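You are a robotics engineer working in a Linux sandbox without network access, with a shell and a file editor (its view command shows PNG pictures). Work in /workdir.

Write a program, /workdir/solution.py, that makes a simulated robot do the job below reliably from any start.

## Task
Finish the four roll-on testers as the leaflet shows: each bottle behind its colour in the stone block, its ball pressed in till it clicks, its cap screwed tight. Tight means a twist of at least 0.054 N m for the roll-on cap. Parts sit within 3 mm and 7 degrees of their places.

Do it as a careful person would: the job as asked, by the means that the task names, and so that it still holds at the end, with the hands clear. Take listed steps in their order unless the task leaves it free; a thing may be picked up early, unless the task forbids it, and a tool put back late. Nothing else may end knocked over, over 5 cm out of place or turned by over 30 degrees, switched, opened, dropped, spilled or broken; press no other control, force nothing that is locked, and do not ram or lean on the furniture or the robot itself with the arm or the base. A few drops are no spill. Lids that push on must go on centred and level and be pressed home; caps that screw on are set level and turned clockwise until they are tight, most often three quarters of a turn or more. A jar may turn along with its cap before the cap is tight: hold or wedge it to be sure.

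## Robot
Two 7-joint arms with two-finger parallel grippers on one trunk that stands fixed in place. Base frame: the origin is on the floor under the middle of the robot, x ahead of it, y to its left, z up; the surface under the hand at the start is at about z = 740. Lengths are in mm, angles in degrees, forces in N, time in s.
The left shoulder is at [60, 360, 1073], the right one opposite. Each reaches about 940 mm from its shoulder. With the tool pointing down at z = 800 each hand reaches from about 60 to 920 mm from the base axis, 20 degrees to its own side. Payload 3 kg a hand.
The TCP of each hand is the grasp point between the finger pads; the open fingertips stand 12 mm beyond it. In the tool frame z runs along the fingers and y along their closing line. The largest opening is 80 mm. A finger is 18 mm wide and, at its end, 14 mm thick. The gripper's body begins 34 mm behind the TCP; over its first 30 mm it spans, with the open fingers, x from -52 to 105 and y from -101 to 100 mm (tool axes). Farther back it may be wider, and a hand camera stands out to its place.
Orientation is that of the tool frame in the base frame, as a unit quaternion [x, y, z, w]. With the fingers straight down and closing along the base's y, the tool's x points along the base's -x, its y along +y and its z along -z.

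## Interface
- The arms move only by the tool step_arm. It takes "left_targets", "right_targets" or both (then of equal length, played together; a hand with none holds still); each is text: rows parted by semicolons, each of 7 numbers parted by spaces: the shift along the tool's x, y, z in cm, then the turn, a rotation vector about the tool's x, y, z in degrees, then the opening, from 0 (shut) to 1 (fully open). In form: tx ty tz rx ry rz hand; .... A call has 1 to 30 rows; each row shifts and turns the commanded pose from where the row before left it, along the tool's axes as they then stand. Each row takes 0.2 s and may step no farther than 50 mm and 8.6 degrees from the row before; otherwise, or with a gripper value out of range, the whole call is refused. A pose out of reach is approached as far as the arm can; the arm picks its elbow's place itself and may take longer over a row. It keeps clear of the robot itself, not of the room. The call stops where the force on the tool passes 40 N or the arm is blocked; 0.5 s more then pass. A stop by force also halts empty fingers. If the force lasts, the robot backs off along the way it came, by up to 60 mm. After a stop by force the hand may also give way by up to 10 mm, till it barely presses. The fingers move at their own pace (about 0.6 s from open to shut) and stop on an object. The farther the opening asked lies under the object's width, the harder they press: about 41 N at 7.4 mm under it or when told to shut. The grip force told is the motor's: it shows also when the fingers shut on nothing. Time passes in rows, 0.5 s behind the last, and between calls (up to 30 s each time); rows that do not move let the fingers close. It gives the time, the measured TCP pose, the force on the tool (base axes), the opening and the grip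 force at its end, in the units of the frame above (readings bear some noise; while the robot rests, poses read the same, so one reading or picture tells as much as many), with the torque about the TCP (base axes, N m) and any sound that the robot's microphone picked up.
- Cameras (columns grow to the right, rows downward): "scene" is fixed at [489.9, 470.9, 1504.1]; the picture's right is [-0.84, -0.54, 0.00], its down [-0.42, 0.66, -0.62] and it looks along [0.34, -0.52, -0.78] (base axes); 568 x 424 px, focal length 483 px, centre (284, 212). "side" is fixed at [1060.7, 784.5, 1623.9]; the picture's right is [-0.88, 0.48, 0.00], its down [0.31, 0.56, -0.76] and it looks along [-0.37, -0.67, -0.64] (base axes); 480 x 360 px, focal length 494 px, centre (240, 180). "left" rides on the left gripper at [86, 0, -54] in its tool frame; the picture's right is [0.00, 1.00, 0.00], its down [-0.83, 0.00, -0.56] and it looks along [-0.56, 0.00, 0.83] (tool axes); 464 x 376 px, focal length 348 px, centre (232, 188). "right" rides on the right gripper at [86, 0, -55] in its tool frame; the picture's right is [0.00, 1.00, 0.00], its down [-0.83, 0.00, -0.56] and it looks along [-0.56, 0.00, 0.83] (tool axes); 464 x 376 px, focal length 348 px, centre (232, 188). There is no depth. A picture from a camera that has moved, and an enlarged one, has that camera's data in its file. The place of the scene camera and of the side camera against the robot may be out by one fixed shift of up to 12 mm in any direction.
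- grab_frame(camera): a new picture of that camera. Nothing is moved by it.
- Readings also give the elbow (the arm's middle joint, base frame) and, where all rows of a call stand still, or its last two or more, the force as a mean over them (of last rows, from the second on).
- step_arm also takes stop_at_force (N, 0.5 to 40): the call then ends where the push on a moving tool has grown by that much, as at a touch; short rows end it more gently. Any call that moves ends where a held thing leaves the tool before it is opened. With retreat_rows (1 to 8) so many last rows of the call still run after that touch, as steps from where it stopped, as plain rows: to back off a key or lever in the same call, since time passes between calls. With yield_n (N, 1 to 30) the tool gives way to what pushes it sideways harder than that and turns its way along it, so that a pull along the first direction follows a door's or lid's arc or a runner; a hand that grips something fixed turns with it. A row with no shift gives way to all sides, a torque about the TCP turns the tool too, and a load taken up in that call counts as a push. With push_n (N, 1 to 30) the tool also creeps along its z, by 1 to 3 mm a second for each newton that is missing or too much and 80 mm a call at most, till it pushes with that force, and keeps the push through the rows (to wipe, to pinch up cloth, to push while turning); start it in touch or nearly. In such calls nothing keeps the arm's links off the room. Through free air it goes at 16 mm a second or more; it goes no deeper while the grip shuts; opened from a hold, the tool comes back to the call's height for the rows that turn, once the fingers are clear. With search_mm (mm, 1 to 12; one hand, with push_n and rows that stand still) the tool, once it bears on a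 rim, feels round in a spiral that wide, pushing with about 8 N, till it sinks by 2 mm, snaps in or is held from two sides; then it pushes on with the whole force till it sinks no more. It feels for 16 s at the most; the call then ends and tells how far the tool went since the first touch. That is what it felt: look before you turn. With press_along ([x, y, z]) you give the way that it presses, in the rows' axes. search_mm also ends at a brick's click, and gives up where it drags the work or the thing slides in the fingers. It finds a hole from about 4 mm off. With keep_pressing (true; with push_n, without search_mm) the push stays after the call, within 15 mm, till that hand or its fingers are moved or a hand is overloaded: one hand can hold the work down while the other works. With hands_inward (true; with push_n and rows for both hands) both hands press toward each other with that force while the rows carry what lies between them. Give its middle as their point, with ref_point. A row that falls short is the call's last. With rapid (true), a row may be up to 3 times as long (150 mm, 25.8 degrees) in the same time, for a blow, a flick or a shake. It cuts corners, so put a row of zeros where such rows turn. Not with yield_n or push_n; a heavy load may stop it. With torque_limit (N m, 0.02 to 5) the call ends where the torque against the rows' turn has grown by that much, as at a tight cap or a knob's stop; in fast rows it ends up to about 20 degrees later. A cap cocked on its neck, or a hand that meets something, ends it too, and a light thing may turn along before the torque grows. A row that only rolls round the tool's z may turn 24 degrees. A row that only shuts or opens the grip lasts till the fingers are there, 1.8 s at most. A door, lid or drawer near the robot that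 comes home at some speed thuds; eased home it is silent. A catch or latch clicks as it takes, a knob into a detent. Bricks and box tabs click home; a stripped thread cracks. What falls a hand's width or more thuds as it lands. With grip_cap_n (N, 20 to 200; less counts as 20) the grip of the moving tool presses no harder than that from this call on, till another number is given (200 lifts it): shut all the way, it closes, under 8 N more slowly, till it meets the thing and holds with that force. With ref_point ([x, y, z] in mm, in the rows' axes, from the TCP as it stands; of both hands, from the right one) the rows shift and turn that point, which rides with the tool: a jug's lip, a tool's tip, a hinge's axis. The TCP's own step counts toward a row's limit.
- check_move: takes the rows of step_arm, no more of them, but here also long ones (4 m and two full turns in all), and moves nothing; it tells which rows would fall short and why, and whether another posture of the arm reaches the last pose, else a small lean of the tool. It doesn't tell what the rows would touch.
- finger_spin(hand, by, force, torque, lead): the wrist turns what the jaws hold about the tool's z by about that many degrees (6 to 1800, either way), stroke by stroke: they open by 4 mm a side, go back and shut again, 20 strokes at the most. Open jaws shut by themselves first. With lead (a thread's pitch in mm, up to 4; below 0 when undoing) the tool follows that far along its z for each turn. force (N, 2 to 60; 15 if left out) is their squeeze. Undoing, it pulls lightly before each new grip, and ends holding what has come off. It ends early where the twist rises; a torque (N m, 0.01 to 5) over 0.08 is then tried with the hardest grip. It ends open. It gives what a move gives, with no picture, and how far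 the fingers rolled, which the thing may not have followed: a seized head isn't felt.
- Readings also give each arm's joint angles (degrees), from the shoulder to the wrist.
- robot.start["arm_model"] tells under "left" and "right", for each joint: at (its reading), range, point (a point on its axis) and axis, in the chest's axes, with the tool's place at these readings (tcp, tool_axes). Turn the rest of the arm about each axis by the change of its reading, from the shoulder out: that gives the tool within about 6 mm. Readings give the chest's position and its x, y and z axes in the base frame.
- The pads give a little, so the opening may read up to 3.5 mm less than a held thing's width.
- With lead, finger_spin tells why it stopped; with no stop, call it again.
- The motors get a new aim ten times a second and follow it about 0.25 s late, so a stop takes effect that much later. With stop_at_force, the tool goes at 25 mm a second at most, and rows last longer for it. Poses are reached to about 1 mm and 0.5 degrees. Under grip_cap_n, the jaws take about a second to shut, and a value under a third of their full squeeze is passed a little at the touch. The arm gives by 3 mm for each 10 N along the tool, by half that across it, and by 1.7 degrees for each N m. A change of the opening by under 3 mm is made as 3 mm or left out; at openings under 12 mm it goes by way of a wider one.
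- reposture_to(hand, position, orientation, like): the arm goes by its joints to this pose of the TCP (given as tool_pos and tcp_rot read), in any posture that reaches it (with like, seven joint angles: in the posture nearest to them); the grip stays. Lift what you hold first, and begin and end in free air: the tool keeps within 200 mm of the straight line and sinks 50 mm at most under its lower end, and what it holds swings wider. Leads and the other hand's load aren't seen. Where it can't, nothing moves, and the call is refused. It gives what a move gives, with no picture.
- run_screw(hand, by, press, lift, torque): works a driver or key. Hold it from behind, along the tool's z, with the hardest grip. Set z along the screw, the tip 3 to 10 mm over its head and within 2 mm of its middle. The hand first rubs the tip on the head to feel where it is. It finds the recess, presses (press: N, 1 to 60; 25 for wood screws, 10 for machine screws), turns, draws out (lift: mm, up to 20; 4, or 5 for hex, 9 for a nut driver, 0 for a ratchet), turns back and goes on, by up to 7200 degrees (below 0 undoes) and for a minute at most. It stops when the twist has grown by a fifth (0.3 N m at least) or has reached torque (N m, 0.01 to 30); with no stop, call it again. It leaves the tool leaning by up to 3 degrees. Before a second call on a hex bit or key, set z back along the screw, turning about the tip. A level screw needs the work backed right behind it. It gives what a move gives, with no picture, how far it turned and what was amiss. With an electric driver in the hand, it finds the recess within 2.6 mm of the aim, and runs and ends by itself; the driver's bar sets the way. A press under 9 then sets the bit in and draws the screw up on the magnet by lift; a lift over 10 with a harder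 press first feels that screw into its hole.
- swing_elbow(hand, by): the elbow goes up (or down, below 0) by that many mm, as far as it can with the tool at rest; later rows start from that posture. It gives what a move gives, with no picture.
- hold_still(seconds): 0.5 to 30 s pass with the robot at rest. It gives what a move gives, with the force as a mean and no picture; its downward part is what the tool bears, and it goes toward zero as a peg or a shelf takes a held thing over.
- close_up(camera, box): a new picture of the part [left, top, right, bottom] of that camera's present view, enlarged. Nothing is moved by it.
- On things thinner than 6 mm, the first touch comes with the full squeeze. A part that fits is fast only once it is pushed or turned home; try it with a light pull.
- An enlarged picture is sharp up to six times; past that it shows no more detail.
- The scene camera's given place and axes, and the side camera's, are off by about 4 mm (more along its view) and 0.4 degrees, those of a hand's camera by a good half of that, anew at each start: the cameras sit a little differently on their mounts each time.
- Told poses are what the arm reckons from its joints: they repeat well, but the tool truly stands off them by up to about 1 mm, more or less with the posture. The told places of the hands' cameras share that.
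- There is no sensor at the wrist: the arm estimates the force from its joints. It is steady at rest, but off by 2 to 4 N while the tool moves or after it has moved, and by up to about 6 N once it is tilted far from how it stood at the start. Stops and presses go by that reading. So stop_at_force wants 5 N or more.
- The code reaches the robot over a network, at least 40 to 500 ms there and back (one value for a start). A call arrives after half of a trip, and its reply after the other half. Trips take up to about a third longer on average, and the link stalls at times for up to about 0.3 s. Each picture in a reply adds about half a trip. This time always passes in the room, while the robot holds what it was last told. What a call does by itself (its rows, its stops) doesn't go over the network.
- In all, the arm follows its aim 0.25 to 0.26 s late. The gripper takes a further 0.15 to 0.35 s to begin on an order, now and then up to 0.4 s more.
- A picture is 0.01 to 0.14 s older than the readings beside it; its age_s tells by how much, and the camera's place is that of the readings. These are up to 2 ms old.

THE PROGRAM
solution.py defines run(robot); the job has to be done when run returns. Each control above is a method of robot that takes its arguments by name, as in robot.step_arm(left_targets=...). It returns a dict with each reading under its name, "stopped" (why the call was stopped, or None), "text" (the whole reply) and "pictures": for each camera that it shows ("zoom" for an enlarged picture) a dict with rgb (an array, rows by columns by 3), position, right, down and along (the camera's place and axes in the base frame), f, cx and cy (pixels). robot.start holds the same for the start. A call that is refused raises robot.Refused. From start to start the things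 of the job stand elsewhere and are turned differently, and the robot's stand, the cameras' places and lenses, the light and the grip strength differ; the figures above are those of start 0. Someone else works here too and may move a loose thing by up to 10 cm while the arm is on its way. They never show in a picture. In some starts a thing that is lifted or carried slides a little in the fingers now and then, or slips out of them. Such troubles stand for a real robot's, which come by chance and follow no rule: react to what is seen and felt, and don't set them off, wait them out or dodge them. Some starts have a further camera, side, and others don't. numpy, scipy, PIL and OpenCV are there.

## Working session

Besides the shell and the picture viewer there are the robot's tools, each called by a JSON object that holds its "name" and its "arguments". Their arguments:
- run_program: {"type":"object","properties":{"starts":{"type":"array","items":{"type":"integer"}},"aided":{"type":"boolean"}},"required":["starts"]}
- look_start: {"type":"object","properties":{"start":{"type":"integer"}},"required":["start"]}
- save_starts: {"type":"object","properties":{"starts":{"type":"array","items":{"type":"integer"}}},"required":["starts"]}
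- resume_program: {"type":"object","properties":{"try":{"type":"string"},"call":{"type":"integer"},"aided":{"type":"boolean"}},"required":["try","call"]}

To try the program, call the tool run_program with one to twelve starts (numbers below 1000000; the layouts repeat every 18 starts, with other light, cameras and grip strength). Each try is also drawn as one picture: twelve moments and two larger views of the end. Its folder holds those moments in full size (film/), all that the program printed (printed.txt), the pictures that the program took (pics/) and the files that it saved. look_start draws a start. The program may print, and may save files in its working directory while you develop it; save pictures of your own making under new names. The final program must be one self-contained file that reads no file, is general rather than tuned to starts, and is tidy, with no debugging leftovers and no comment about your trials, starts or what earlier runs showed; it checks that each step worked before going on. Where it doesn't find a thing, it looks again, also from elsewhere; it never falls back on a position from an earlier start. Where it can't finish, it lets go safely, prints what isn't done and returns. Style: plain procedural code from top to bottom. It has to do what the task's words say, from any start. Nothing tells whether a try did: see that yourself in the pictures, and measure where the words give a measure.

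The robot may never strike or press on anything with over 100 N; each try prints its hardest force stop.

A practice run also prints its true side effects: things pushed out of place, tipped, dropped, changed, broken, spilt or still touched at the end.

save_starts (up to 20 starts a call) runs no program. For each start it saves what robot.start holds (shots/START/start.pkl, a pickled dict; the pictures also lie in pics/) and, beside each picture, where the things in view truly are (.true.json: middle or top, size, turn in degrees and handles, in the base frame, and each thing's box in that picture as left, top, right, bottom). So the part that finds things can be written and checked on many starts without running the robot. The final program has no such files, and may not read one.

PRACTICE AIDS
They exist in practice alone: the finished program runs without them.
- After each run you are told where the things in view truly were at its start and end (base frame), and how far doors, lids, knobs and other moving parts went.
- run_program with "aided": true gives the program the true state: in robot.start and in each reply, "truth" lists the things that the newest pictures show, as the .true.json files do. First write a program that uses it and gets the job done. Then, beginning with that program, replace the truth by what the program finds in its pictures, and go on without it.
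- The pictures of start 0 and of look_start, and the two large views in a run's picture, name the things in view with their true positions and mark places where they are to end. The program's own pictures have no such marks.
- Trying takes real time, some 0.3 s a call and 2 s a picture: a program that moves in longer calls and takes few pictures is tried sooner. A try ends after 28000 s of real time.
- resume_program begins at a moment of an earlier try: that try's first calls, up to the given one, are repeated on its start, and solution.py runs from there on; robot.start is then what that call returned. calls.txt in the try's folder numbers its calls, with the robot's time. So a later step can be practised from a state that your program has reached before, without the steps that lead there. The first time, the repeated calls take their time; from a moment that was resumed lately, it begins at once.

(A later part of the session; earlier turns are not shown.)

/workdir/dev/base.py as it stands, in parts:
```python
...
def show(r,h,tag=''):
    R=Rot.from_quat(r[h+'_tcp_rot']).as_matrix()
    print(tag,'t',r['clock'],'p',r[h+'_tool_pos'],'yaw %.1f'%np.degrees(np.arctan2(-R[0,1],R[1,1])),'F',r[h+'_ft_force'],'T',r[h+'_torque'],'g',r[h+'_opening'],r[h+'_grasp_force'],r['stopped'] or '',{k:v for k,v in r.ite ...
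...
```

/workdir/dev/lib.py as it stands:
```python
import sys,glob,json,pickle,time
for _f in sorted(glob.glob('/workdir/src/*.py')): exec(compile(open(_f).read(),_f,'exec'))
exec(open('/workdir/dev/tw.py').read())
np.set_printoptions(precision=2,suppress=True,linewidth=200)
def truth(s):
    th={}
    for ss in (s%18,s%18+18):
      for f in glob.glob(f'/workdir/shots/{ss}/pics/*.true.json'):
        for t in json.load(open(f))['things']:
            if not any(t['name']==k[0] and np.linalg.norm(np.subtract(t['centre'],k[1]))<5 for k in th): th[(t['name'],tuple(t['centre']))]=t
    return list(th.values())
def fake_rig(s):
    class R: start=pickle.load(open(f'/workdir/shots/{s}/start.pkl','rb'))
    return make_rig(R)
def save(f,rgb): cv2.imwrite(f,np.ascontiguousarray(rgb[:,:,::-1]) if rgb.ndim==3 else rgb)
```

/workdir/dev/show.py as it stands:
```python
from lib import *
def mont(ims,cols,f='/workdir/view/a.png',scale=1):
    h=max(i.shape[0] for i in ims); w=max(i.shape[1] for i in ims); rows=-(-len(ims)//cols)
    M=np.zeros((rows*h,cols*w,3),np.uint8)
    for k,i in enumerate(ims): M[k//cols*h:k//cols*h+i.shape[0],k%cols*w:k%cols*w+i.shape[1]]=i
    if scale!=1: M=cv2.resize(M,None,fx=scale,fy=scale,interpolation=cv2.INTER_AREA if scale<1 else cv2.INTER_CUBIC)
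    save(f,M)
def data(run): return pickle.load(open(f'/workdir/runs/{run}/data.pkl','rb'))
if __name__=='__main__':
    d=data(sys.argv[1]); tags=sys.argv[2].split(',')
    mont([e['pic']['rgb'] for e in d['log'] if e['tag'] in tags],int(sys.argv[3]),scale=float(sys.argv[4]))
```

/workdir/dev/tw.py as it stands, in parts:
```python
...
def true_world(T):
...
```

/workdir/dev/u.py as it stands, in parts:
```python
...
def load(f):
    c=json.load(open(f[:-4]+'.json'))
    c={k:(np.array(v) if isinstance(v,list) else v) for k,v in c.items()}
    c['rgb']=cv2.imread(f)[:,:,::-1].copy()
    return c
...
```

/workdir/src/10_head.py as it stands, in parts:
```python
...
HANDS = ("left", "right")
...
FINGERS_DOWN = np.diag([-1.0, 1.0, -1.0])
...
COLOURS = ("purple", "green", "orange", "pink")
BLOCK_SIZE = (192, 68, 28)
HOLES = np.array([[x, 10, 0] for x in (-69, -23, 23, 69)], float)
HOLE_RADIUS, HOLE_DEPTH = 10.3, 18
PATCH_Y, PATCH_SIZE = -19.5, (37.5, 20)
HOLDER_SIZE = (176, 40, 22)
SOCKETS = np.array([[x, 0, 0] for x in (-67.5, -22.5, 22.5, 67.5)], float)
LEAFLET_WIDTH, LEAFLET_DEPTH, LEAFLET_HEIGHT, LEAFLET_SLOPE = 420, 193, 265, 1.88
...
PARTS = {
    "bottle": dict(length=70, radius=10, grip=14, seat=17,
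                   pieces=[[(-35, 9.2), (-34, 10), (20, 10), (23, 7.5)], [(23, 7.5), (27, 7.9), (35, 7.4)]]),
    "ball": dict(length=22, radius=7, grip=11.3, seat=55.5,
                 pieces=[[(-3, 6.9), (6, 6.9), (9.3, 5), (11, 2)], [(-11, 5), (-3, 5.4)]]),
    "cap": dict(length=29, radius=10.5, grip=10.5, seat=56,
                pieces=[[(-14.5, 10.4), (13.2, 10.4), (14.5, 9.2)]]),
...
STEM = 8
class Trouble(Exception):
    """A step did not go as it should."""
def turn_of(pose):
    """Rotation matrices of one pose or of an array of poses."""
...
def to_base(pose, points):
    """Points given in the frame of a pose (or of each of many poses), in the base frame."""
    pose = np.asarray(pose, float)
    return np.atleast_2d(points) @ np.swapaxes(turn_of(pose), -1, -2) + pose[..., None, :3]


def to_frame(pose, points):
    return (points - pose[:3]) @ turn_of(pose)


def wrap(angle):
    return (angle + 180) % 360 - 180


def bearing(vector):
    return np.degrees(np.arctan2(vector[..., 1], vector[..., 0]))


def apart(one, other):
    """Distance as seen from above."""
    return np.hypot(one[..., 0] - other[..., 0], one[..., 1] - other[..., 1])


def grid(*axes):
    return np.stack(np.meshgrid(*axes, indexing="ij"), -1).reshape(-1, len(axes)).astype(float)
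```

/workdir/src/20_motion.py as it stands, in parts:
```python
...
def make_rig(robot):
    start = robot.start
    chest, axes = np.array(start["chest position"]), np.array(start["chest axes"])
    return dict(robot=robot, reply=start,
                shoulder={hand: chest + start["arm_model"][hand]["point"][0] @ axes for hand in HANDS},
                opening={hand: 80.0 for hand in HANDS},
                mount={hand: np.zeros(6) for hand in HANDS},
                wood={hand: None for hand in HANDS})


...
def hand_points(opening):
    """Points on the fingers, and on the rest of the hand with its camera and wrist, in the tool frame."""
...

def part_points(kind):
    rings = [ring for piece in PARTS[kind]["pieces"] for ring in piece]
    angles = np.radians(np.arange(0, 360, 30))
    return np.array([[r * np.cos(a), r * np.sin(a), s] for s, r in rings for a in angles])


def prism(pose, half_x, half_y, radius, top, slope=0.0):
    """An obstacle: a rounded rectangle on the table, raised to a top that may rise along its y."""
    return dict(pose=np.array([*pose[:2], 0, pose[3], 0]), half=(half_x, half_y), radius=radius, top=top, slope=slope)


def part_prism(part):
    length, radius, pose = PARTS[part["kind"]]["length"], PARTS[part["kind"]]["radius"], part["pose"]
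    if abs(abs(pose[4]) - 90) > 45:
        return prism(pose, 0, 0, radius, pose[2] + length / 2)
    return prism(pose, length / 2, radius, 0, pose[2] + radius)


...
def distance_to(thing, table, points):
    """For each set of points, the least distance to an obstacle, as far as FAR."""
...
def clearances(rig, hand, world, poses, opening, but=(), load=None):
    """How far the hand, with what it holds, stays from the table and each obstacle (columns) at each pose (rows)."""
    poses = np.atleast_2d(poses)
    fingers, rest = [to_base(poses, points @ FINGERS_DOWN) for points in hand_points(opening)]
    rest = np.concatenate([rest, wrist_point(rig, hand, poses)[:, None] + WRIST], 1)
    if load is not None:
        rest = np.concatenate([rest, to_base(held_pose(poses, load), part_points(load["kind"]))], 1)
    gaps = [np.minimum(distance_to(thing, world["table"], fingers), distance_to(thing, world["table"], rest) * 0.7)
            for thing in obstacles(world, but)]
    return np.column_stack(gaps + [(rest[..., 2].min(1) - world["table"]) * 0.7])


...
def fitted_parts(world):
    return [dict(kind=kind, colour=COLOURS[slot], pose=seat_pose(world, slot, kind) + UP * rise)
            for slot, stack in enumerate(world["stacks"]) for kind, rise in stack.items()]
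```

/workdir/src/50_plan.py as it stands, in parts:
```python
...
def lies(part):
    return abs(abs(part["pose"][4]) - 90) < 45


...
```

View /workdir/view/a.png

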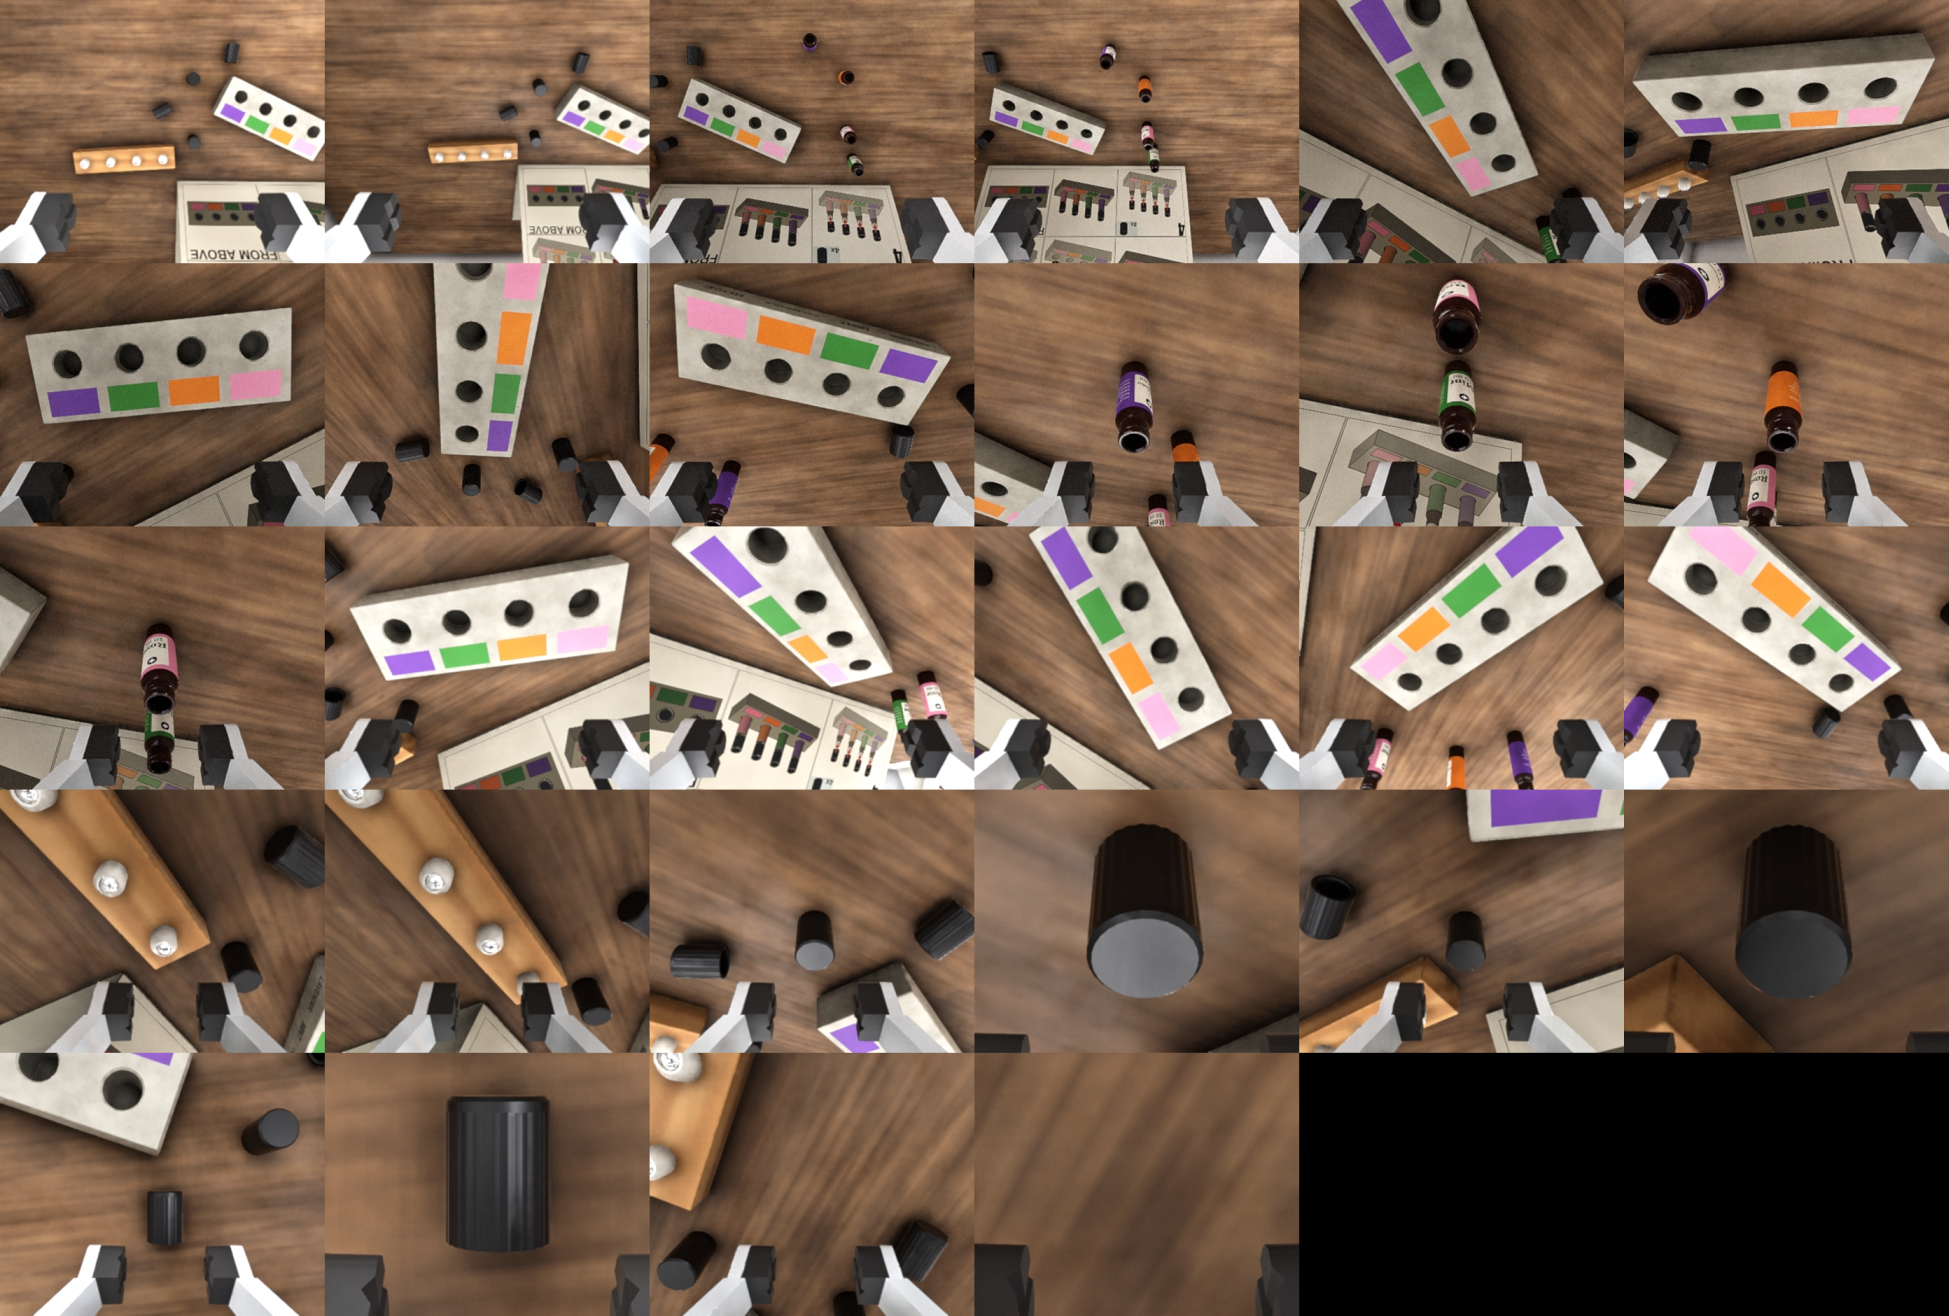

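```bash
cd /workdir && cat > src/30_vision.py <<'E'
# ---------------------------------------------------------------- pictures

# Looks of surfaces, as (brightness, red over green, green over blue) in logarithms and against the table's wood:
# the usual values, and their spread.
LOOKS = [("wood", (0, 0, 0), (0.35, 0.05, 0.06)),
         ("wood", (0.3, -0.07, -0.09), (0.3, 0.05, 0.05)),
         ("wood", (-0.6, -0.03, -0.04), (0.3, 0.05, 0.06)),
         ("holder", (0.6, 0.01, 0.15), (0.3, 0.07, 0.07)),
         ("pale", (0.85, -0.23, -0.19), (0.4, 0.06, 0.08)),
         ("dark", (-1.5, -0.15, -0.24), (0.5, 0.16, 0.1)),
         ("dark", (-0.45, -0.27, -0.28), (0.45, 0.07, 0.09)),
         ("purple", (0.2, 0.15, -1.0), (0.6, 0.16, 0.2)),
         ("green", (0, -0.85, 0.42), (0.6, 0.18, 0.2)),
         ("orange", (0.4, 0.35, 0.65), (0.45, 0.22, 0.22)),
         ("pink", (0.7, 0.14, -0.43), (0.45, 0.17, 0.09))]
SURFACES = tuple(dict.fromkeys(name for name, _, _ in LOOKS))


def log_colours(rgb, floor):
    return np.log(cv2.GaussianBlur(rgb.astype(np.float32), (0, 0), 0.7) + floor)


def look_of(rgb):
    red, green, blue = np.moveaxis(log_colours(rgb, 8), 2, 0)
    return np.dstack([(red + green + blue) / 3, red - green, green - blue])


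def wood_tint(pictures):
    """The tint that most of the pictures' area has."""
    tints = np.vstack([look_of(picture["rgb"])[::3, ::3, 1:].reshape(-1, 2) for picture in pictures])
    tints = tints[(tints > 0.03).all(1)]
    tint = np.median(tints, 0)
    for _ in range(5):
        tint = np.median(tints[(np.abs(tints - tint) < 0.08).all(1)], 0)
    return tint


def surfaces_in(rgb, tint):
    """For each pixel, how likely each surface is."""
    look = look_of(rgb)
    wood = (np.abs(look[..., 1:] - tint) < (0.08, 0.08)).all(2).astype(np.float32)
    usual = np.array([np.median(look[..., 0][wood > 0]) if wood.sum() > 500 else look[..., 0].mean(), *tint])
    small = cv2.resize(np.dstack([look * wood[..., None], wood]), None, fx=0.125, fy=0.125, interpolation=cv2.INTER_AREA)
    near = cv2.resize(cv2.GaussianBlur(small, (0, 0), 4), wood.shape[::-1])
    look -= (near[..., :3] + 0.05 * usual) / (near[..., 3:] + 0.05)
    odds = np.zeros((*wood.shape, len(SURFACES)), np.float32)
    for name, middle, spread in LOOKS:
        off = (((look - np.float32(middle)) / np.float32(spread)) ** 2).sum(2)
        odds[..., SURFACES.index(name)] += (1 + off / 6) ** -5 / np.prod(spread) ** 0.5
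    return odds / odds.sum(2, keepdims=True)


def mounted(view, mount):
    """The view, its camera shifted and turned on its mount by these amounts."""
    position, axes = view["told"]
    return dict(view, position=position + mount[:3] @ axes,
                axes=Rotation.from_rotvec(mount[3:], degrees=True).as_matrix() @ axes)


def project(view, points):
    seen = (points - view["position"]) @ view["axes"].T
    return view["centre"] + view["focal"] * seen[..., :2] / np.maximum(seen[..., 2:], 1)


def cover(mask, view, points, margin=0):
    """Blanks out the part of a mask that the hull of the points takes up."""
    hull = cv2.convexHull(np.clip(project(view, points), -5000, 5000).astype(np.int32))
    cv2.fillConvexPoly(mask, hull, 0)
    if margin:
        cv2.polylines(mask, [hull], True, 0, 2 * margin)


def make_view(picture, mount, tint, tool, opening):
    """A picture with its camera, its surfaces and a mask of what the fingers leave in sight."""
    left, _, right = np.linalg.svd([picture["right"], picture["down"], picture["along"]])
    view = mounted(dict(told=(np.array(picture["position"]), left @ right), focal=picture["f"],
                        centre=np.array([picture["cx"], picture["cy"]]), log=log_colours(picture["rgb"], 20)), mount)
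    if tint is not None:
        view["surfaces"] = surfaces_in(picture["rgb"], tint)
    view["open"] = np.ones(picture["rgb"].shape[:2], np.uint8)
    view["open"][[0, -1]] = view["open"][:, [0, -1]] = 0
    for finger in np.split(hand_points(opening)[0], 2):
        cover(view["open"], view, to_base(tool, finger @ FINGERS_DOWN), round(view["focal"] / 100))
    return view


def pixels_of(view, points):
    """Row and column of each point, held inside the picture."""
    place = project(view, points)
    height, width = view["open"].shape
    return np.clip(place[..., 1], 0, height - 1).astype(int), np.clip(place[..., 0], 0, width - 1).astype(int)


def body_points(thing):
    """The corners of a thing's convex pieces in its own frame."""
    if thing["kind"] in PARTS:
        return [ring_points(piece, 36) for piece in PARTS[thing["kind"]]["pieces"]]
    if thing["kind"] == "leaflet":
        return [np.array([[x, y, z] for x in (-LEAFLET_WIDTH / 2, LEAFLET_WIDTH / 2) for y, z in
                          ((0, 0), (LEAFLET_DEPTH, 0), (LEAFLET_HEIGHT / LEAFLET_SLOPE, LEAFLET_HEIGHT))])]
    size = BLOCK_SIZE if thing["kind"] == "block" else HOLDER_SIZE
    return [grid((-0.5, 0.5), (-0.5, 0.5), (-1, 0)) * size]


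def without(views, things, margin=1):
    """The views with these things blanked out."""
    views = [dict(view, open=view["open"].copy()) for view in views]
    for view in views:
        for thing in things:
            for piece in body_points(thing):
                cover(view["open"], view, to_base(thing["pose"], piece), margin)
    return views


# ---------------------------------------------------------------- matching patterns of surfaces

def pattern(*groups):
    """Groups of (points, surfaces, weight): a weight over 0 asks for these surfaces there, one below 0 for others."""
    return [(np.array(points, float), [SURFACES.index(name) for name in names], weight)
            for points, names, weight in groups]


def facing(heights, radius, angles=(-50, 0, 50)):
    """Points on a round part; x points toward the camera."""
    return [[radius * np.cos(a), radius * np.sin(a), s] for s in heights for a in np.radians(angles)]


def beside(heights, radius):
    return facing(heights, radius, (-90, 90))


def bottle_pattern(colour):
    label = facing((-14, -5, 4, 13), 10, (-62, -30, 0, 30, 62))
    return pattern((label, (colour, "pale"), 0.3), (label, (colour,), 0.3),
                   (facing((-31, -25), 10), ("dark",), 0.2), (facing((25, 32), 7.7), ("dark",), 0.3),
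                   (beside((-10, 0, 10), 14), (colour,), -0.3),
                   (beside((-28,), 15) + beside((30,), 12) + [[10, 0, -42], [-8, 0, 40]], ("dark",), -0.3))


def leaflet_face(xs, rises):
    return [[x, rise / LEAFLET_SLOPE, rise] for x in xs for rise in rises]


PATTERNS = {
    "cap": pattern((facing((-11, -4, 4, 11), 10.4, (-55, 0, 55)) + beside((-10, 10), 7), ("dark",), 1),
                   (beside((-10, 0, 10), 14.5), ("dark",), -0.5),
                   (facing((-19.5, 19.5), 8, (0, 90, 180, 270))[::1], ("dark",), -0.0)),
    "ball": pattern((facing((-1, 2, 5), 6.9, (-45, 0, 45)) + [[0, 0, 9]], ("pale",), 1),
                    (beside((0, 5), 11) + [[-9, 0, 14], [9, 0, -14]], ("pale",), -1)),
    "block": pattern(*[(hole * [1, 0, 0] + grid((-12, 0, 12), (PATCH_Y - 5, PATCH_Y + 5), (0,)), (colour,), 0.17)
                       for hole, colour in zip(HOLES, COLOURS)],
                     (grid((-90, -46, 0, 46, 90), (0, 14, 28), (0,)), ("pale",), 0.32)),
    "holder": pattern((grid((-82, -45, 0, 45, 82), (-15, 0, 15), (0,)), ("holder",), 1),
                      (np.vstack([grid((-60, 0, 60), (-42, 42), (0,)), grid((-95, 95), (-10, 10), (0,))]), ("holder",), -0.6)),
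    "leaflet": pattern((leaflet_face(np.linspace(-203, 203, 12), (6, 14)), ("pale",), 0.6),
                       (leaflet_face((-203, 203), (30, 60, 90, 120)), ("pale",), 0.4),
                       (grid(np.linspace(-203, 203, 12), (-7,), (0,)), ("pale",), -0.6),
                       (leaflet_face((-218, 218), (6, 20, 40)), ("pale",), -0.4)),
    **{colour: bottle_pattern(colour) for colour in COLOURS}}


def match(views, name, poses):
    """How well a pattern shows at each pose: about 1 at best, 0 where it is out of sight."""
    frames = turn_of(poses)
    shown, seen = np.zeros((2, len(PATTERNS[name]), len(poses)))
    for view in views:
        if name in PARTS or name in COLOURS:
            axis = turn_of(poses)[..., 2]
            across = np.cross(axis, view["position"] - poses[:, :3] + 1e-3)
            across /= np.linalg.norm(across, axis=1, keepdims=True)
            frames = np.stack([np.cross(across, axis), across, axis], -1)
        for k, (points, surfaces, _) in enumerate(PATTERNS[name]):
            rows, columns = pixels_of(view, points @ np.swapaxes(frames, 1, 2) + poses[:, None, :3])
            visible = view["open"][rows, columns]
            shown[k] += (visible * sum(view["surfaces"][rows, columns, s] for s in surfaces)).mean(1)
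            seen[k] += visible.mean(1)
    weights = np.array([weight for _, _, weight in PATTERNS[name]])
    return weights @ ((shown + 0.1 * (weights < 0)[:, None]) / (seen + 0.15))


def best_match(views, name, poses, step, turn):
    """The best of the poses, bettered in ever smaller steps, and its score."""
    if not len(poses):
        return None, -1
    scores = np.concatenate([match(views, name, some) for some in np.array_split(poses, len(poses) // 4000 + 1)])
    pose = poses[scores.argmax()]
    moves = grid((-1, -0.5, 0, 0.5, 1), (-1, -0.5, 0, 0.5, 1), (0,), (-1, -0.5, 0, 0.5, 1), (0,))
    for scale in (1, 0.7, 0.5):
        poses = pose + moves * [step, step, 0, turn, 0] * scale
        scores = match(views, name, poses)
        weights = np.exp((scores - scores.max()) / 0.02)
        pose = weights @ poses / weights.sum()
    return pose, scores.max()
E
python3 - <<'E'
s=open('/workdir/src/20_motion.py').read()
old=s[s.index("def part_points("):s.index("def prism(")]
new='''def ring_points(rings, count):
    angles = np.linspace(0, 2 * np.pi, count, endpoint=False)
    return np.array([[r * np.cos(a), r * np.sin(a), s] for s, r in rings for a in angles])


'''
s=s.replace(old,new).replace('part_points(load["kind"]))], 1)','ring_points(sum(PARTS[load["kind"]]["pieces"], []), 12))], 1)')
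open('/workdir/src/20_motion.py','w').write(s)
E
cat > dev/t_cls.py <<'E'
from show import *
PAL=np.array([[90,60,40],[220,170,60],[255,255,255],[0,0,0],[140,40,220],[0,200,0],[255,90,0],[255,130,200]],float)
def views_of(d,tags,mount=None):
    tint={h:wood_tint([e['pic'] for e in d['log'] if e['hand']==h and e['tag'] in 'AB']) for h in HANDS}
    return [dict(make_view(e['pic'],np.zeros(6) if mount is None else mount[e['hand']],tint[e['hand']],e['tool'],e['opening']),e=e) for e in d['log'] if e['tag'] in tags]
def cls(v): return ((v['surfaces']@PAL)*(0.4+0.6*v['open'][...,None])+60*(1-v['open'][...,None])).astype(np.uint8)
if __name__=='__main__':
    ims=[]
    for run in sys.argv[3:]:
        V=eval("views_of(data(run),sys.argv[1].split(','))"+sys.argv[2])
        ims+=[v['e']['pic']['rgb'] for v in V]+[cls(v) for v in V]
    mont(ims,len(V))
E
cd dev && python3 t_cls.py A,B '' 013_start1 013_start20
```

```text
(no output)
```

View /workdir/view/a.png

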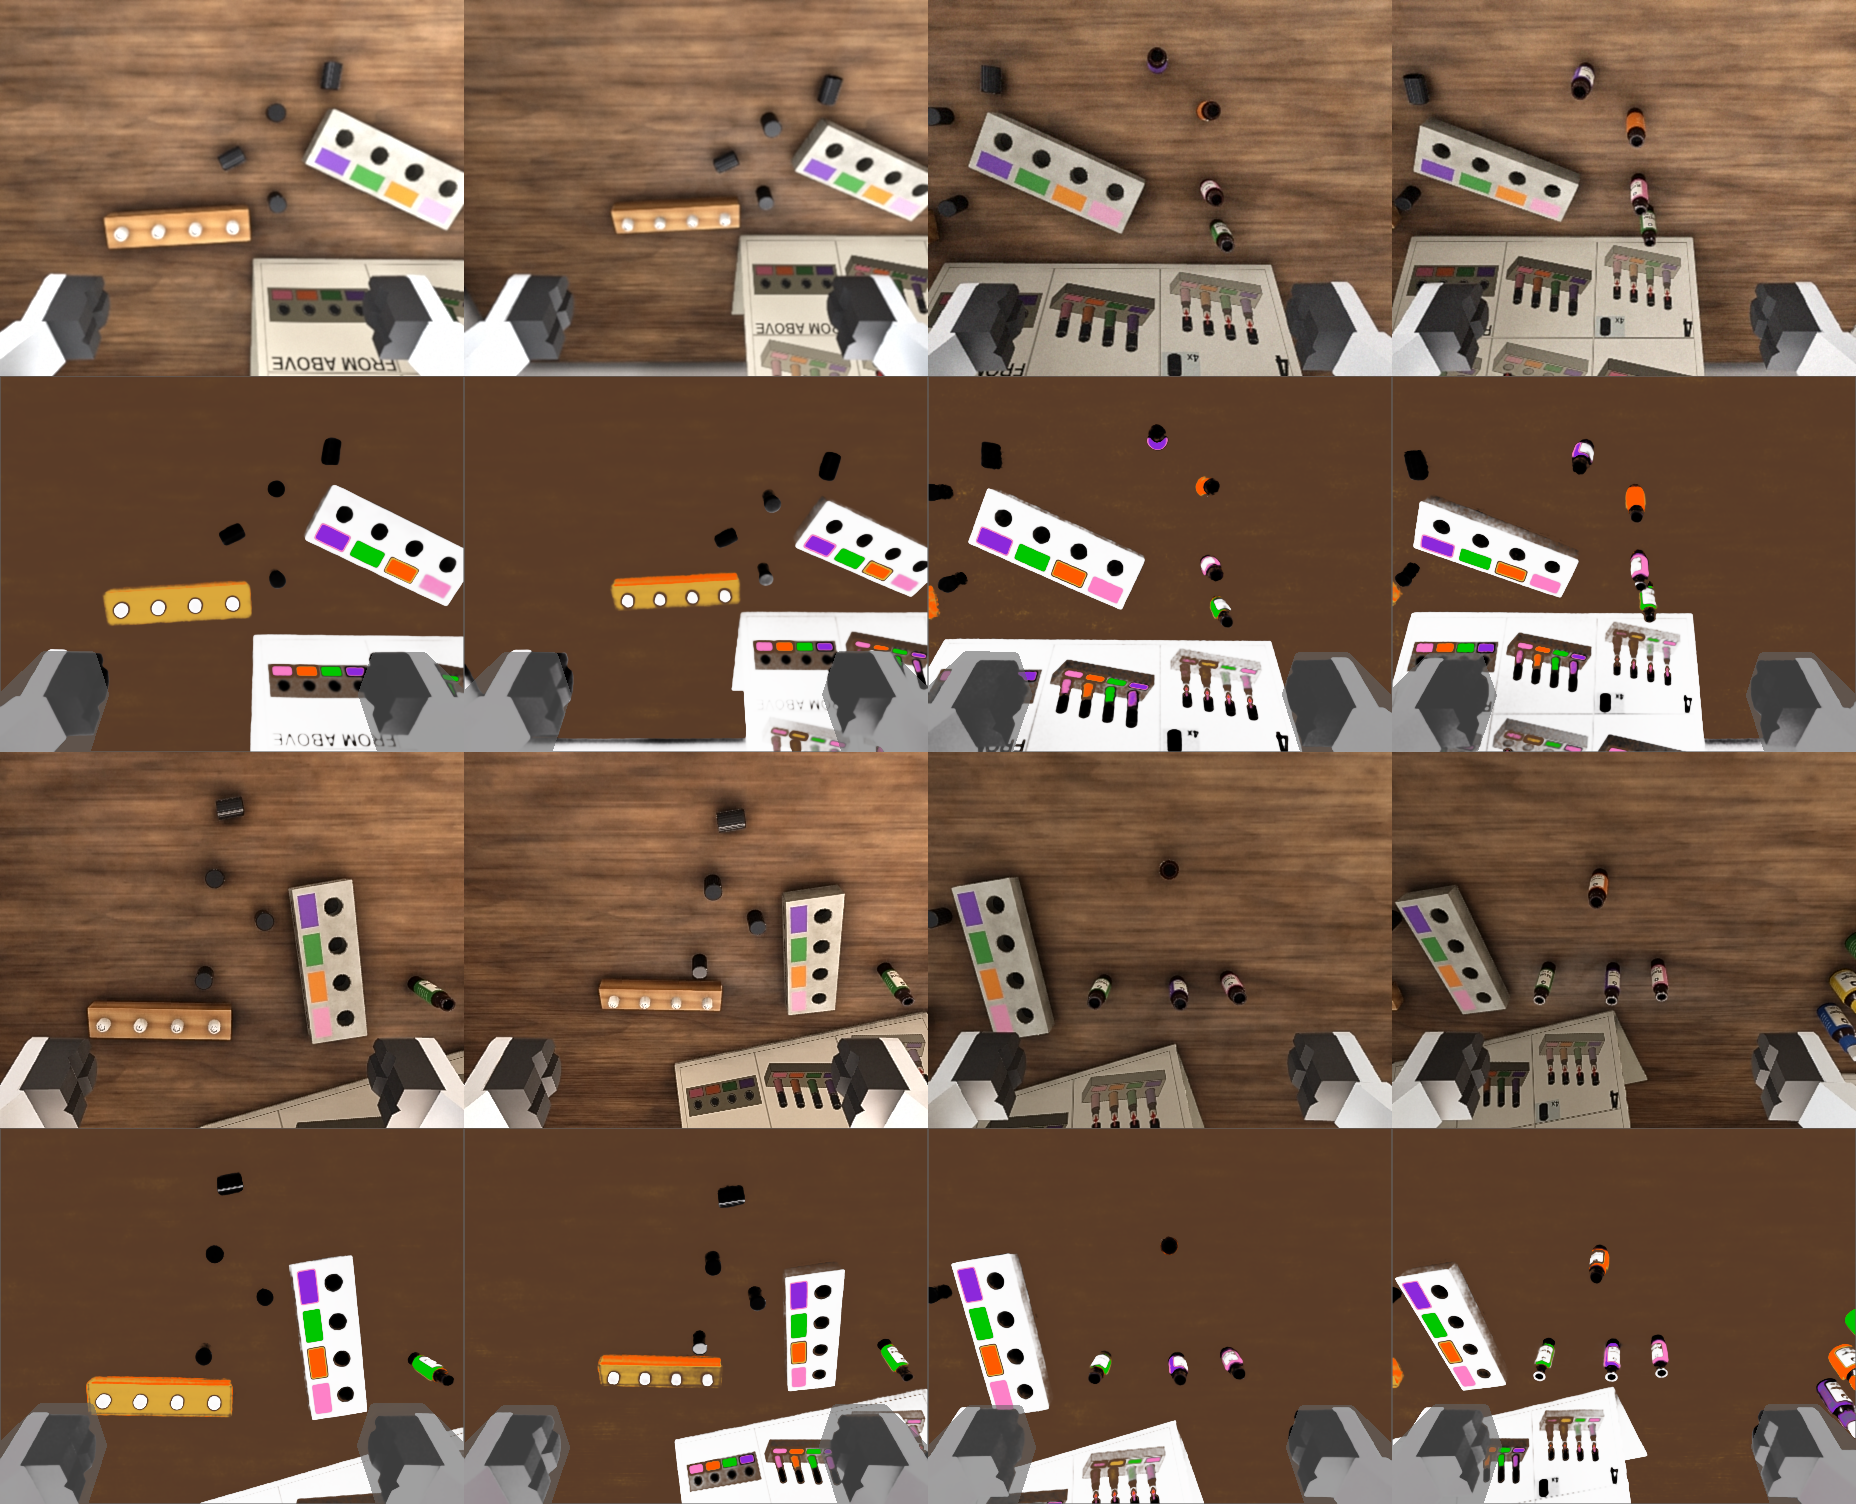

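```bash
cd /workdir && python3 - <<'E'
s=open('/workdir/src/30_vision.py').read()
s=s.replace('''def log_colours(rgb, floor):
    return np.log(cv2.GaussianBlur(rgb.astype(np.float32), (0, 0), 0.7) + floor)


def look_of(rgb):
    red, green, blue = np.moveaxis(log_colours(rgb, 8), 2, 0)''','''def smoothed(rgb):
    return cv2.GaussianBlur(rgb.astype(np.float32), (0, 0), 0.7)


def look_of(rgb):
    red, green, blue = np.moveaxis(np.log(smoothed(rgb) + 8), 2, 0)''')
s=s.replace('log=log_colours(picture["rgb"], 20))','rgb=smoothed(picture["rgb"]))')
s=s.replace('''(beside((-10, 0, 10), 14.5), ("dark",), -0.5),
                   (facing((-19.5, 19.5), 8, (0, 90, 180, 270))[::1], ("dark",), -0.0)),''','''(beside((-10, 0, 10), 14.5), ("dark",), -0.5),
                   ([[12, 0, -18], [-12, 0, 18], [-12, 0, -18], [12, 0, 18]], ("dark",), -0.3)),''')
s=s.replace('''("holder",), 1),''','''("holder", "orange"), 1),''')
s=s.replace('''    for view in views:
        if name in PARTS or name in COLOURS:
            axis = turn_of(poses)[..., 2]
            across = np.cross(axis, view["position"] - poses[:, :3] + 1e-3)
            across /= np.linalg.norm(across, axis=1, keepdims=True)
            frames = np.stack([np.cross(across, axis), across, axis], -1)
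''','''    for view in views:
        worth = 1
        if name in PARTS or name in COLOURS:
            axis, sight = turn_of(poses)[..., 2], view["position"] - poses[:, :3] + 1e-3
            across = np.cross(axis, sight)
            if name in COLOURS:
                worth = np.minimum(2 * np.linalg.norm(across, axis=1) / np.linalg.norm(sight, axis=1), 1) ** 2
            across /= np.linalg.norm(across, axis=1, keepdims=True)
            frames = np.stack([np.cross(across, axis), across, axis], -1)
''')
s=s.replace('''            shown[k] += (visible * sum(view["surfaces"][rows, columns, s] for s in surfaces)).mean(1)
            seen[k] += visible.mean(1)''','''            shown[k] += worth * (visible * sum(view["surfaces"][rows, columns, s] for s in surfaces)).mean(1)
            seen[k] += worth * visible.mean(1)''')
s+='''

# ---------------------------------------------------------------- fitting outlines to edges

def round_outline(view, part):
    """Points on a round part's outline and bands, in its own frame, with their directions along it."""
    pieces = body_points(part)
    pixels = [project(view, to_base(part["pose"], piece)).astype(np.float32) for piece in pieces]
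    hulls = [cv2.convexHull(seen, returnPoints=False)[:, 0] for seen in pixels]
    points, ways = [], []
    for k, (piece, seen, hull) in enumerate(zip(pieces, pixels, hulls)):
        loop = np.append(hull, hull[0])
        run = np.append(0, np.cumsum(np.linalg.norm(np.diff(seen[loop], axis=0), axis=1)))
        for length in np.linspace(0, run[-1], 70 if k == 0 else 35, endpoint=False):
            side = np.searchsorted(run, length, "right") - 1
            share = (length - run[side]) / (run[side + 1] - run[side])
            spot = tuple(map(float, seen[loop[side]] * (1 - share) + seen[loop[side + 1]] * share))
            if all(cv2.pointPolygonTest(pixels[j][hulls[j]], spot, True) < -1 for j in range(len(pieces)) if j != k):
                ways.append(piece[loop[side + 1]] - piece[loop[side]])
                points.append(piece[loop[side]] + share * ways[-1])
    toward = np.radians(bearing(to_frame(part["pose"], view["position"])))
    for height, radius in PARTS[part["kind"]]["bands"]:
        for angle in toward + np.linspace(-1, 1, 11):
            points.append([radius * np.cos(angle), radius * np.sin(angle), height])
            ways.append([-np.sin(angle), np.cos(angle), 0])
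    return np.array(points), np.array(ways)


def block_outline():
    """Points on the borders of the block's patches and holes, with their directions along them."""
    marks = []
    for hole in HOLES:
        for sign in (-1, 1):
            marks += [[hole[0] + a * PATCH_SIZE[0], PATCH_Y + sign * PATCH_SIZE[1] / 2, 0, 1, 0, 0]
                      for a in np.linspace(-0.4, 0.4, 8)]
            marks += [[hole[0] + sign * PATCH_SIZE[0] / 2, PATCH_Y + a * PATCH_SIZE[1], 0, 0, 1, 0]
                      for a in np.linspace(-0.35, 0.35, 6)]
        marks += [[*hole[:2] + HOLE_RADIUS * np.array([np.cos(a), np.sin(a)]), -0.7, -np.sin(a), np.cos(a), 0]
                  for a in np.linspace(0, 2 * np.pi, 20, endpoint=False)]
    return np.hsplit(np.array(marks), 2)


def find_edges(view, thing, reach, floor):
    """The edges in the picture within reach (mm) of the thing's outline, as far as that lies over the floor."""
    points, ways = block_outline() if thing["kind"] == "block" else round_outline(view, thing)
    placed = to_base(thing["pose"], points)
    keep = (view["open"][pixels_of(view, placed)] > 0) & (placed[:, 2] > floor)
    if keep.sum() < 12:
        raise Trouble(f"the {thing['kind']} is out of sight")
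    points, ways = points[keep], ways[keep] / np.linalg.norm(ways[keep], axis=1, keepdims=True)
    pixels = project(view, placed[keep])
    along = project(view, to_base(thing["pose"], points + 0.05 * ways)) - pixels
    along /= np.linalg.norm(along, axis=1, keepdims=True)
    normals = along[:, ::-1] * [1, -1]
    per_mm = view["focal"] / np.linalg.norm(thing["pose"][:3] - view["position"])
    pitch = max(0.5, per_mm / 12)
    count = int(max(reach * per_mm, 1.5) / pitch) + 3
    steps = np.arange(-count, count + 1) * pitch
    spots = pixels[:, None] + normals[:, None] * steps[:, None] - 0.5
    profile = sum(cv2.remap(view["rgb"], (spots + k * 2 * pitch * along[:, None]).astype(np.float32), None,
                            cv2.INTER_LINEAR, borderMode=cv2.BORDER_REPLICATE) for k in (-1, 0, 1)) / 3
    slope = np.linalg.norm(profile[:, 4:] - profile[:, :-4], axis=2) / (profile.mean((1, 2))[:, None] + 20)
    before, here, after = slope[:, :-2], slope[:, 1:-1], slope[:, 2:]
    steps = steps[3:-3]
    peaks = (here > before) * (here >= after) * np.minimum(here, 0.4 + 0.3 * here) * (1 - 0.5 * (steps / steps[-1]) ** 2)
    best = np.arange(len(points)), peaks.argmax(1)
    shift = steps[best[1]] + pitch * 0.5 * (before - after)[best] / np.minimum((before - 2 * here + after)[best], -1e-6)
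    weights = np.clip((here[best] - 0.05) / 0.25, 0, 1) * (peaks[best] > 0)
    return dict(points=points, pixels=pixels + normals * (shift * (weights > 0))[:, None], normals=normals,
                weights=weights, per_mm=per_mm)


def misfit(view, pose, edges):
    """How far (mm) the outline at a pose lies off the edges."""
    return ((project(view, to_base(pose, edges["points"])) - edges["pixels"]) * edges["normals"]).sum(1) / edges["per_mm"]


def fit(view, thing, spread, reaches=(2.5, 1.5, 0.8), floor=0, expected=None):
    """The pose that lays the thing's outline on the edges, and the share of the outline that lies on one.

    spread: how far each number of the pose is likely to be from the expected one."""
    pose, spread = thing["pose"], np.maximum(spread, 1e-3)
    expected = pose if expected is None else expected
    for reach in reaches:
        edges = find_edges(view, dict(thing, pose=pose), reach, floor)
        for _ in range(4):
            off = misfit(view, pose, edges)
            weights = edges["weights"] / (1 + (3 * off / reach) ** 2) / 0.5
            slopes = np.column_stack([misfit(view, pose + 0.01 * move, edges) - off for move in np.eye(5)]) / 0.01
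            pose = pose - np.linalg.lstsq(np.vstack([slopes * weights[:, None], np.diag(1 / spread)]),
                                          np.append(off * weights, (pose - expected) / spread), rcond=None)[0]
    off = misfit(view, pose, edges)
    return pose, np.mean((edges["weights"] > 0.2) * np.exp(-(off / 0.45) ** 2)), edges


def fit_mount(views, block):
    """The camera's shift and turn on its mount, and the block's pose, that agree with all views of the block."""
    sightings = []
    for view in views:
        rough, score = best_match([view], "block", block + grid((-6, 0, 6), (-6, 0, 6), (-4, 0, 4), (0,), (0,)), 4, 2)
        if score > 0.5:
            _, quality, edges = fit(view, dict(kind="block", pose=rough), (5, 5, 5, 3, 1))
            if quality > 0.45:
                sightings.append((view, edges))
    if len(sightings) < 3:
        raise Trouble("the block was not seen well enough to set up the camera")
    guess, spread = np.append(block[:4], np.zeros(6)), np.array([8, 8, 2, 5, 2.5, 2.5, 2.5, 0.3, 0.3, 0.3])

    def errors(values):
        offs = [misfit(mounted(view, values[4:]), [*values[:4], 0], edges) * edges["weights"]
                * edges["per_mm"] / len(edges["weights"]) ** 0.5 * 3 for view, edges in sightings]
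        return np.concatenate(offs + [(values - guess) / spread * 0.5])

    values = least_squares(errors, guess, x_scale=spread).x
    return values[4:], np.append(values[:4], 0)
'''
open('/workdir/src/30_vision.py','w').write(s)
s=open('/workdir/src/10_head.py').read()
s=s.replace('grip=14, seat=17,','grip=14, seat=17, bands=[(-20, 10), (18, 10)],').replace('seat=55.5,','seat=55.5, bands=[],').replace('seat=56,','seat=56, bands=[],')
open('/workdir/src/10_head.py','w').write(s)
E
cat > src/40_survey.py <<'E'
# ---------------------------------------------------------------- finding the things on the table

AREA = ((330, 960), (-520, 470))


def spots_showing(views, surfaces, height_of, step):
    """The points over the table at which the views mostly show one of these surfaces."""
    spots = grid(*[np.arange(low, high, step) for low, high in AREA], (0,))
    spots[:, 2] = height_of(spots)
    shown, seen = np.zeros((2, len(spots)))
    for view in views:
        rows, columns = pixels_of(view, spots)
        seen += view["open"][rows, columns]
        shown += view["open"][rows, columns] * sum(view["surfaces"][rows, columns, SURFACES.index(s)] for s in surfaces)
    return spots[shown > 0.5 * seen + 0.1]


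def turned(spots, yaws, tilt=0):
    return np.column_stack([np.repeat(spots, len(yaws), 0), np.tile(yaws, len(spots)), np.full(len(spots) * len(yaws), tilt)])


def inside(pose, size, points, margin=0):
    return (np.abs(to_frame(pose, points)[..., :2]) < np.array(size[:2]) / 2 + margin).all(-1)


def ground(world, points):
    """The height of what lies under each point: the table, the block or the holder."""
    heights = np.full(len(points), world["table"])
    for name, size in (("block", BLOCK_SIZE), ("holder", HOLDER_SIZE)):
        if world[name] is not None:
            heights[inside(world[name], size, points, 3)] = world[name][2]
    return heights


def find_furniture(views, world):
    """Finds the block, the leaflet and the holder; gives the views without the leaflet."""
    table = world["table"]
    spots = spots_showing(views, ("green",), lambda spots: table + BLOCK_SIZE[2], 7)
    poses = turned(spots, np.arange(-180, 180, 8))
    poses[:, :3] = to_base(poses, [-HOLES[1, 0], -PATCH_Y, 0])[:, 0]
    pose, score = best_match(views, "block", poses, 6, 6)
    world["block"] = pose if score > 0.5 else None
    beside_block = without(views, [dict(kind="block", pose=pose)]) if score > 0.5 else views
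    spots = spots_showing(beside_block, ("pale",), lambda spots: table + 6, 9)
    spots = spots[match(beside_block, "leaflet foot", turned(spots, [-90])) > 0.3] - [0, 0, 6]
    pose, score = best_match(beside_block, "leaflet", turned(spots, np.arange(-135, -44, 3)), 8, 3)
    world["leaflet"] = pose if score > 0.45 else None
    if score > 0.45:
        views, beside_block = [without(some, [dict(kind="leaflet", pose=pose)]) for some in (views, beside_block)]
    spots = spots_showing(beside_block, ("holder", "orange", "pale"), lambda spots: table + HOLDER_SIZE[2], 6)
    pose, score = best_match(beside_block, "holder", turned(spots, np.arange(-180, 0, 6)), 5, 5)
    world["holder"] = pose if score > 0.4 else None
    return views


def find_part(views, world, kind, colour=None):
    """The likeliest loose part of a kind, standing or lying, and its score."""
    shape, name = PARTS[kind], colour or kind
    surfaces = {"bottle": (colour, "pale", "dark"), "ball": ("pale",), "cap": ("dark",)}[kind]
    others = [part_prism(part) for part in world["loose"] + fitted_parts(world)]
    found = []
    for height, yaws, tilt in ((shape["length"] / 2, [0], 0),
                               (shape["radius"], np.arange(0, 180 if kind == "cap" else 360, 15), -90)):
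        spots = spots_showing(views, surfaces, lambda spots: ground(world, spots) + height, 3)
        if kind == "bottle" and tilt:
            spots = spots[match(views, colour + " spot", turned(spots, [0])) > 0.1]
        if kind == "ball":
            spots = spots[~inside(world["block"], BLOCK_SIZE, spots, 12)]
        for thing in others:
            spots = spots[distance_to(thing, 0, spots[:, None] * [1, 1, 0]) > shape["radius"] - 4] if len(spots) else spots
        pose, score = best_match(views, name, turned(spots, yaws, tilt), 3, 12 * bool(tilt))
        found.append((score, pose))
    score, pose = max(found, key=lambda pair: pair[0])
    return dict(kind=kind, colour=colour, pose=pose), score


def find_parts(views, world):
    """Lists the loose parts that are still wanted, as far as they show."""
    world["loose"] = []
    views = without(views, fitted_parts(world))
    if world["holder"] is not None:
        for socket in to_base(world["holder"], SOCKETS + [0, 0, PARTS["ball"]["length"] / 2 - STEM]):
            pose, score = best_match(views, "ball", turned(socket + grid((-3, 0, 3), (-3, 0, 3), (0,)), [0]), 2, 0)
            if score > 0.35:
                world["loose"].append(dict(kind="ball", colour=None, pose=pose, score=score))
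        views = without(views, world["loose"], 2)
    for kind in ("bottle", "cap", "ball"):
        wanted = [slot for slot, stack in enumerate(world["stacks"]) if kind not in stack]
        for slot in wanted[sum(part["kind"] == kind for part in world["loose"]):]:
            part, score = find_part(views, world, kind, COLOURS[slot] if kind == "bottle" else None)
            if score > 0.35:
                world["loose"].append(dict(part, score=score))
                views = without(views, [part], 2)
E
python3 - <<'E'
s=open('/workdir/src/30_vision.py').read()
s=s.replace('''    **{colour: bottle_pattern(colour) for colour in COLOURS}}''','''    "leaflet foot": pattern(([[0, 12, 12]], ("pale",), 1), ([[0, -16, -6]], ("pale",), -1)),
    **{colour + " spot": pattern((grid((-8, 0, 8), (-8, 0, 8), (3,)), (colour,), 1)) for colour in COLOURS},
    **{colour: bottle_pattern(colour) for colour in COLOURS}}''')
s=s.replace('''    frames = turn_of(poses)
    shown, seen''','''    frames = turn_of(poses)
    shown, seen''')
open('/workdir/src/30_vision.py','w').write(s)
E
cat > dev/t_sur.py <<'E'
from t_cls import *
def compare(w,T):
    out=[]
    for n in('block','holder','leaflet'):
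        if w[n] is None or T[n] is None: out.append(f'{n} {w[n]} {T[n]}'); continue
        out.append('%s %.1f/%.1f'%(n,apart(w[n],T[n]),wrap(w[n][3]-T[n][3])))
    for p in w['loose']:
        q=min([q for q in T['loose'] if q['kind']==p['kind'] and q['colour']==p['colour']],key=lambda q:apart(q['pose'],p['pose']))
        out.append('%s%s %.1f%s (%.2f)%s'%((p['colour'] or p['kind']),'L'*lies(p),apart(q['pose'],p['pose']),'/%.0f'%(wrap(2*(p['pose'][3]-q['pose'][3]))/2) if lies(p) else '',p.get('score',0),' WRONG' if lies(p)!=lies(q) or apart(q['pose'],p['pose'])>8 else ''))
    return ', '.join(out)+(' MISSING' if len(w['loose'])!=len(T['loose']) else '')
if __name__=='__main__':
  for run in sys.argv[1:]:
    d=data(run); t0=time.time()
    for e in d['log']:
        if 'opening' not in e:
            p,q,o=e['tool']; M=Rotation.from_quat(q).as_matrix()@FINGERS_DOWN; e['tool']=np.array([*p,np.degrees(np.arctan2(-M[0,1],M[1,1])),np.degrees(np.arctan2(M[2,0],M[2,2]))]); e['opening']=o
    V=views_of(d,'AB'); T=true_world(d['things'])
    w=true_world([]); t1=time.time(); V2=find_furniture(V,w); t2=time.time(); find_parts(V2,w)
    print(run,'%.1f %.1f %.1fs'%(t1-t0,t2-t1,time.time()-t2),compare(w,T))
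E
cd dev && python3 t_sur.py 013_start1 013_start20 013_start4 011_start0 011_start5
```

```text
Traceback (most recent call last):
  File "/workdir/dev/t_sur.py", line 19, in <module>
    print(run,'%.1f %.1f %.1fs'%(t1-t0,t2-t1,time.time()-t2),compare(w,T))
                                                             ~~~~~~~^^^^^
  File "/workdir/dev/t_sur.py", line 9, in compare
    out.append('%s%s %.1f%s (%.2f)%s'%((p['colour'] or p['kind']),'L'*lies(p),apart(q['pose'],p['pose']),'/%.0f'%(wrap(2*(p['pose'][3]-q['pose'][3]))/2) if lies(p) else '',p.get('score',0),' WRONG' if lies(p)!=lies(q) or apart(q['pose'],p['pose'])>8 else ''))
                                                                  ~~~^~~~~~~~
TypeError: can't multiply sequence by non-int of type 'numpy.bool'
```

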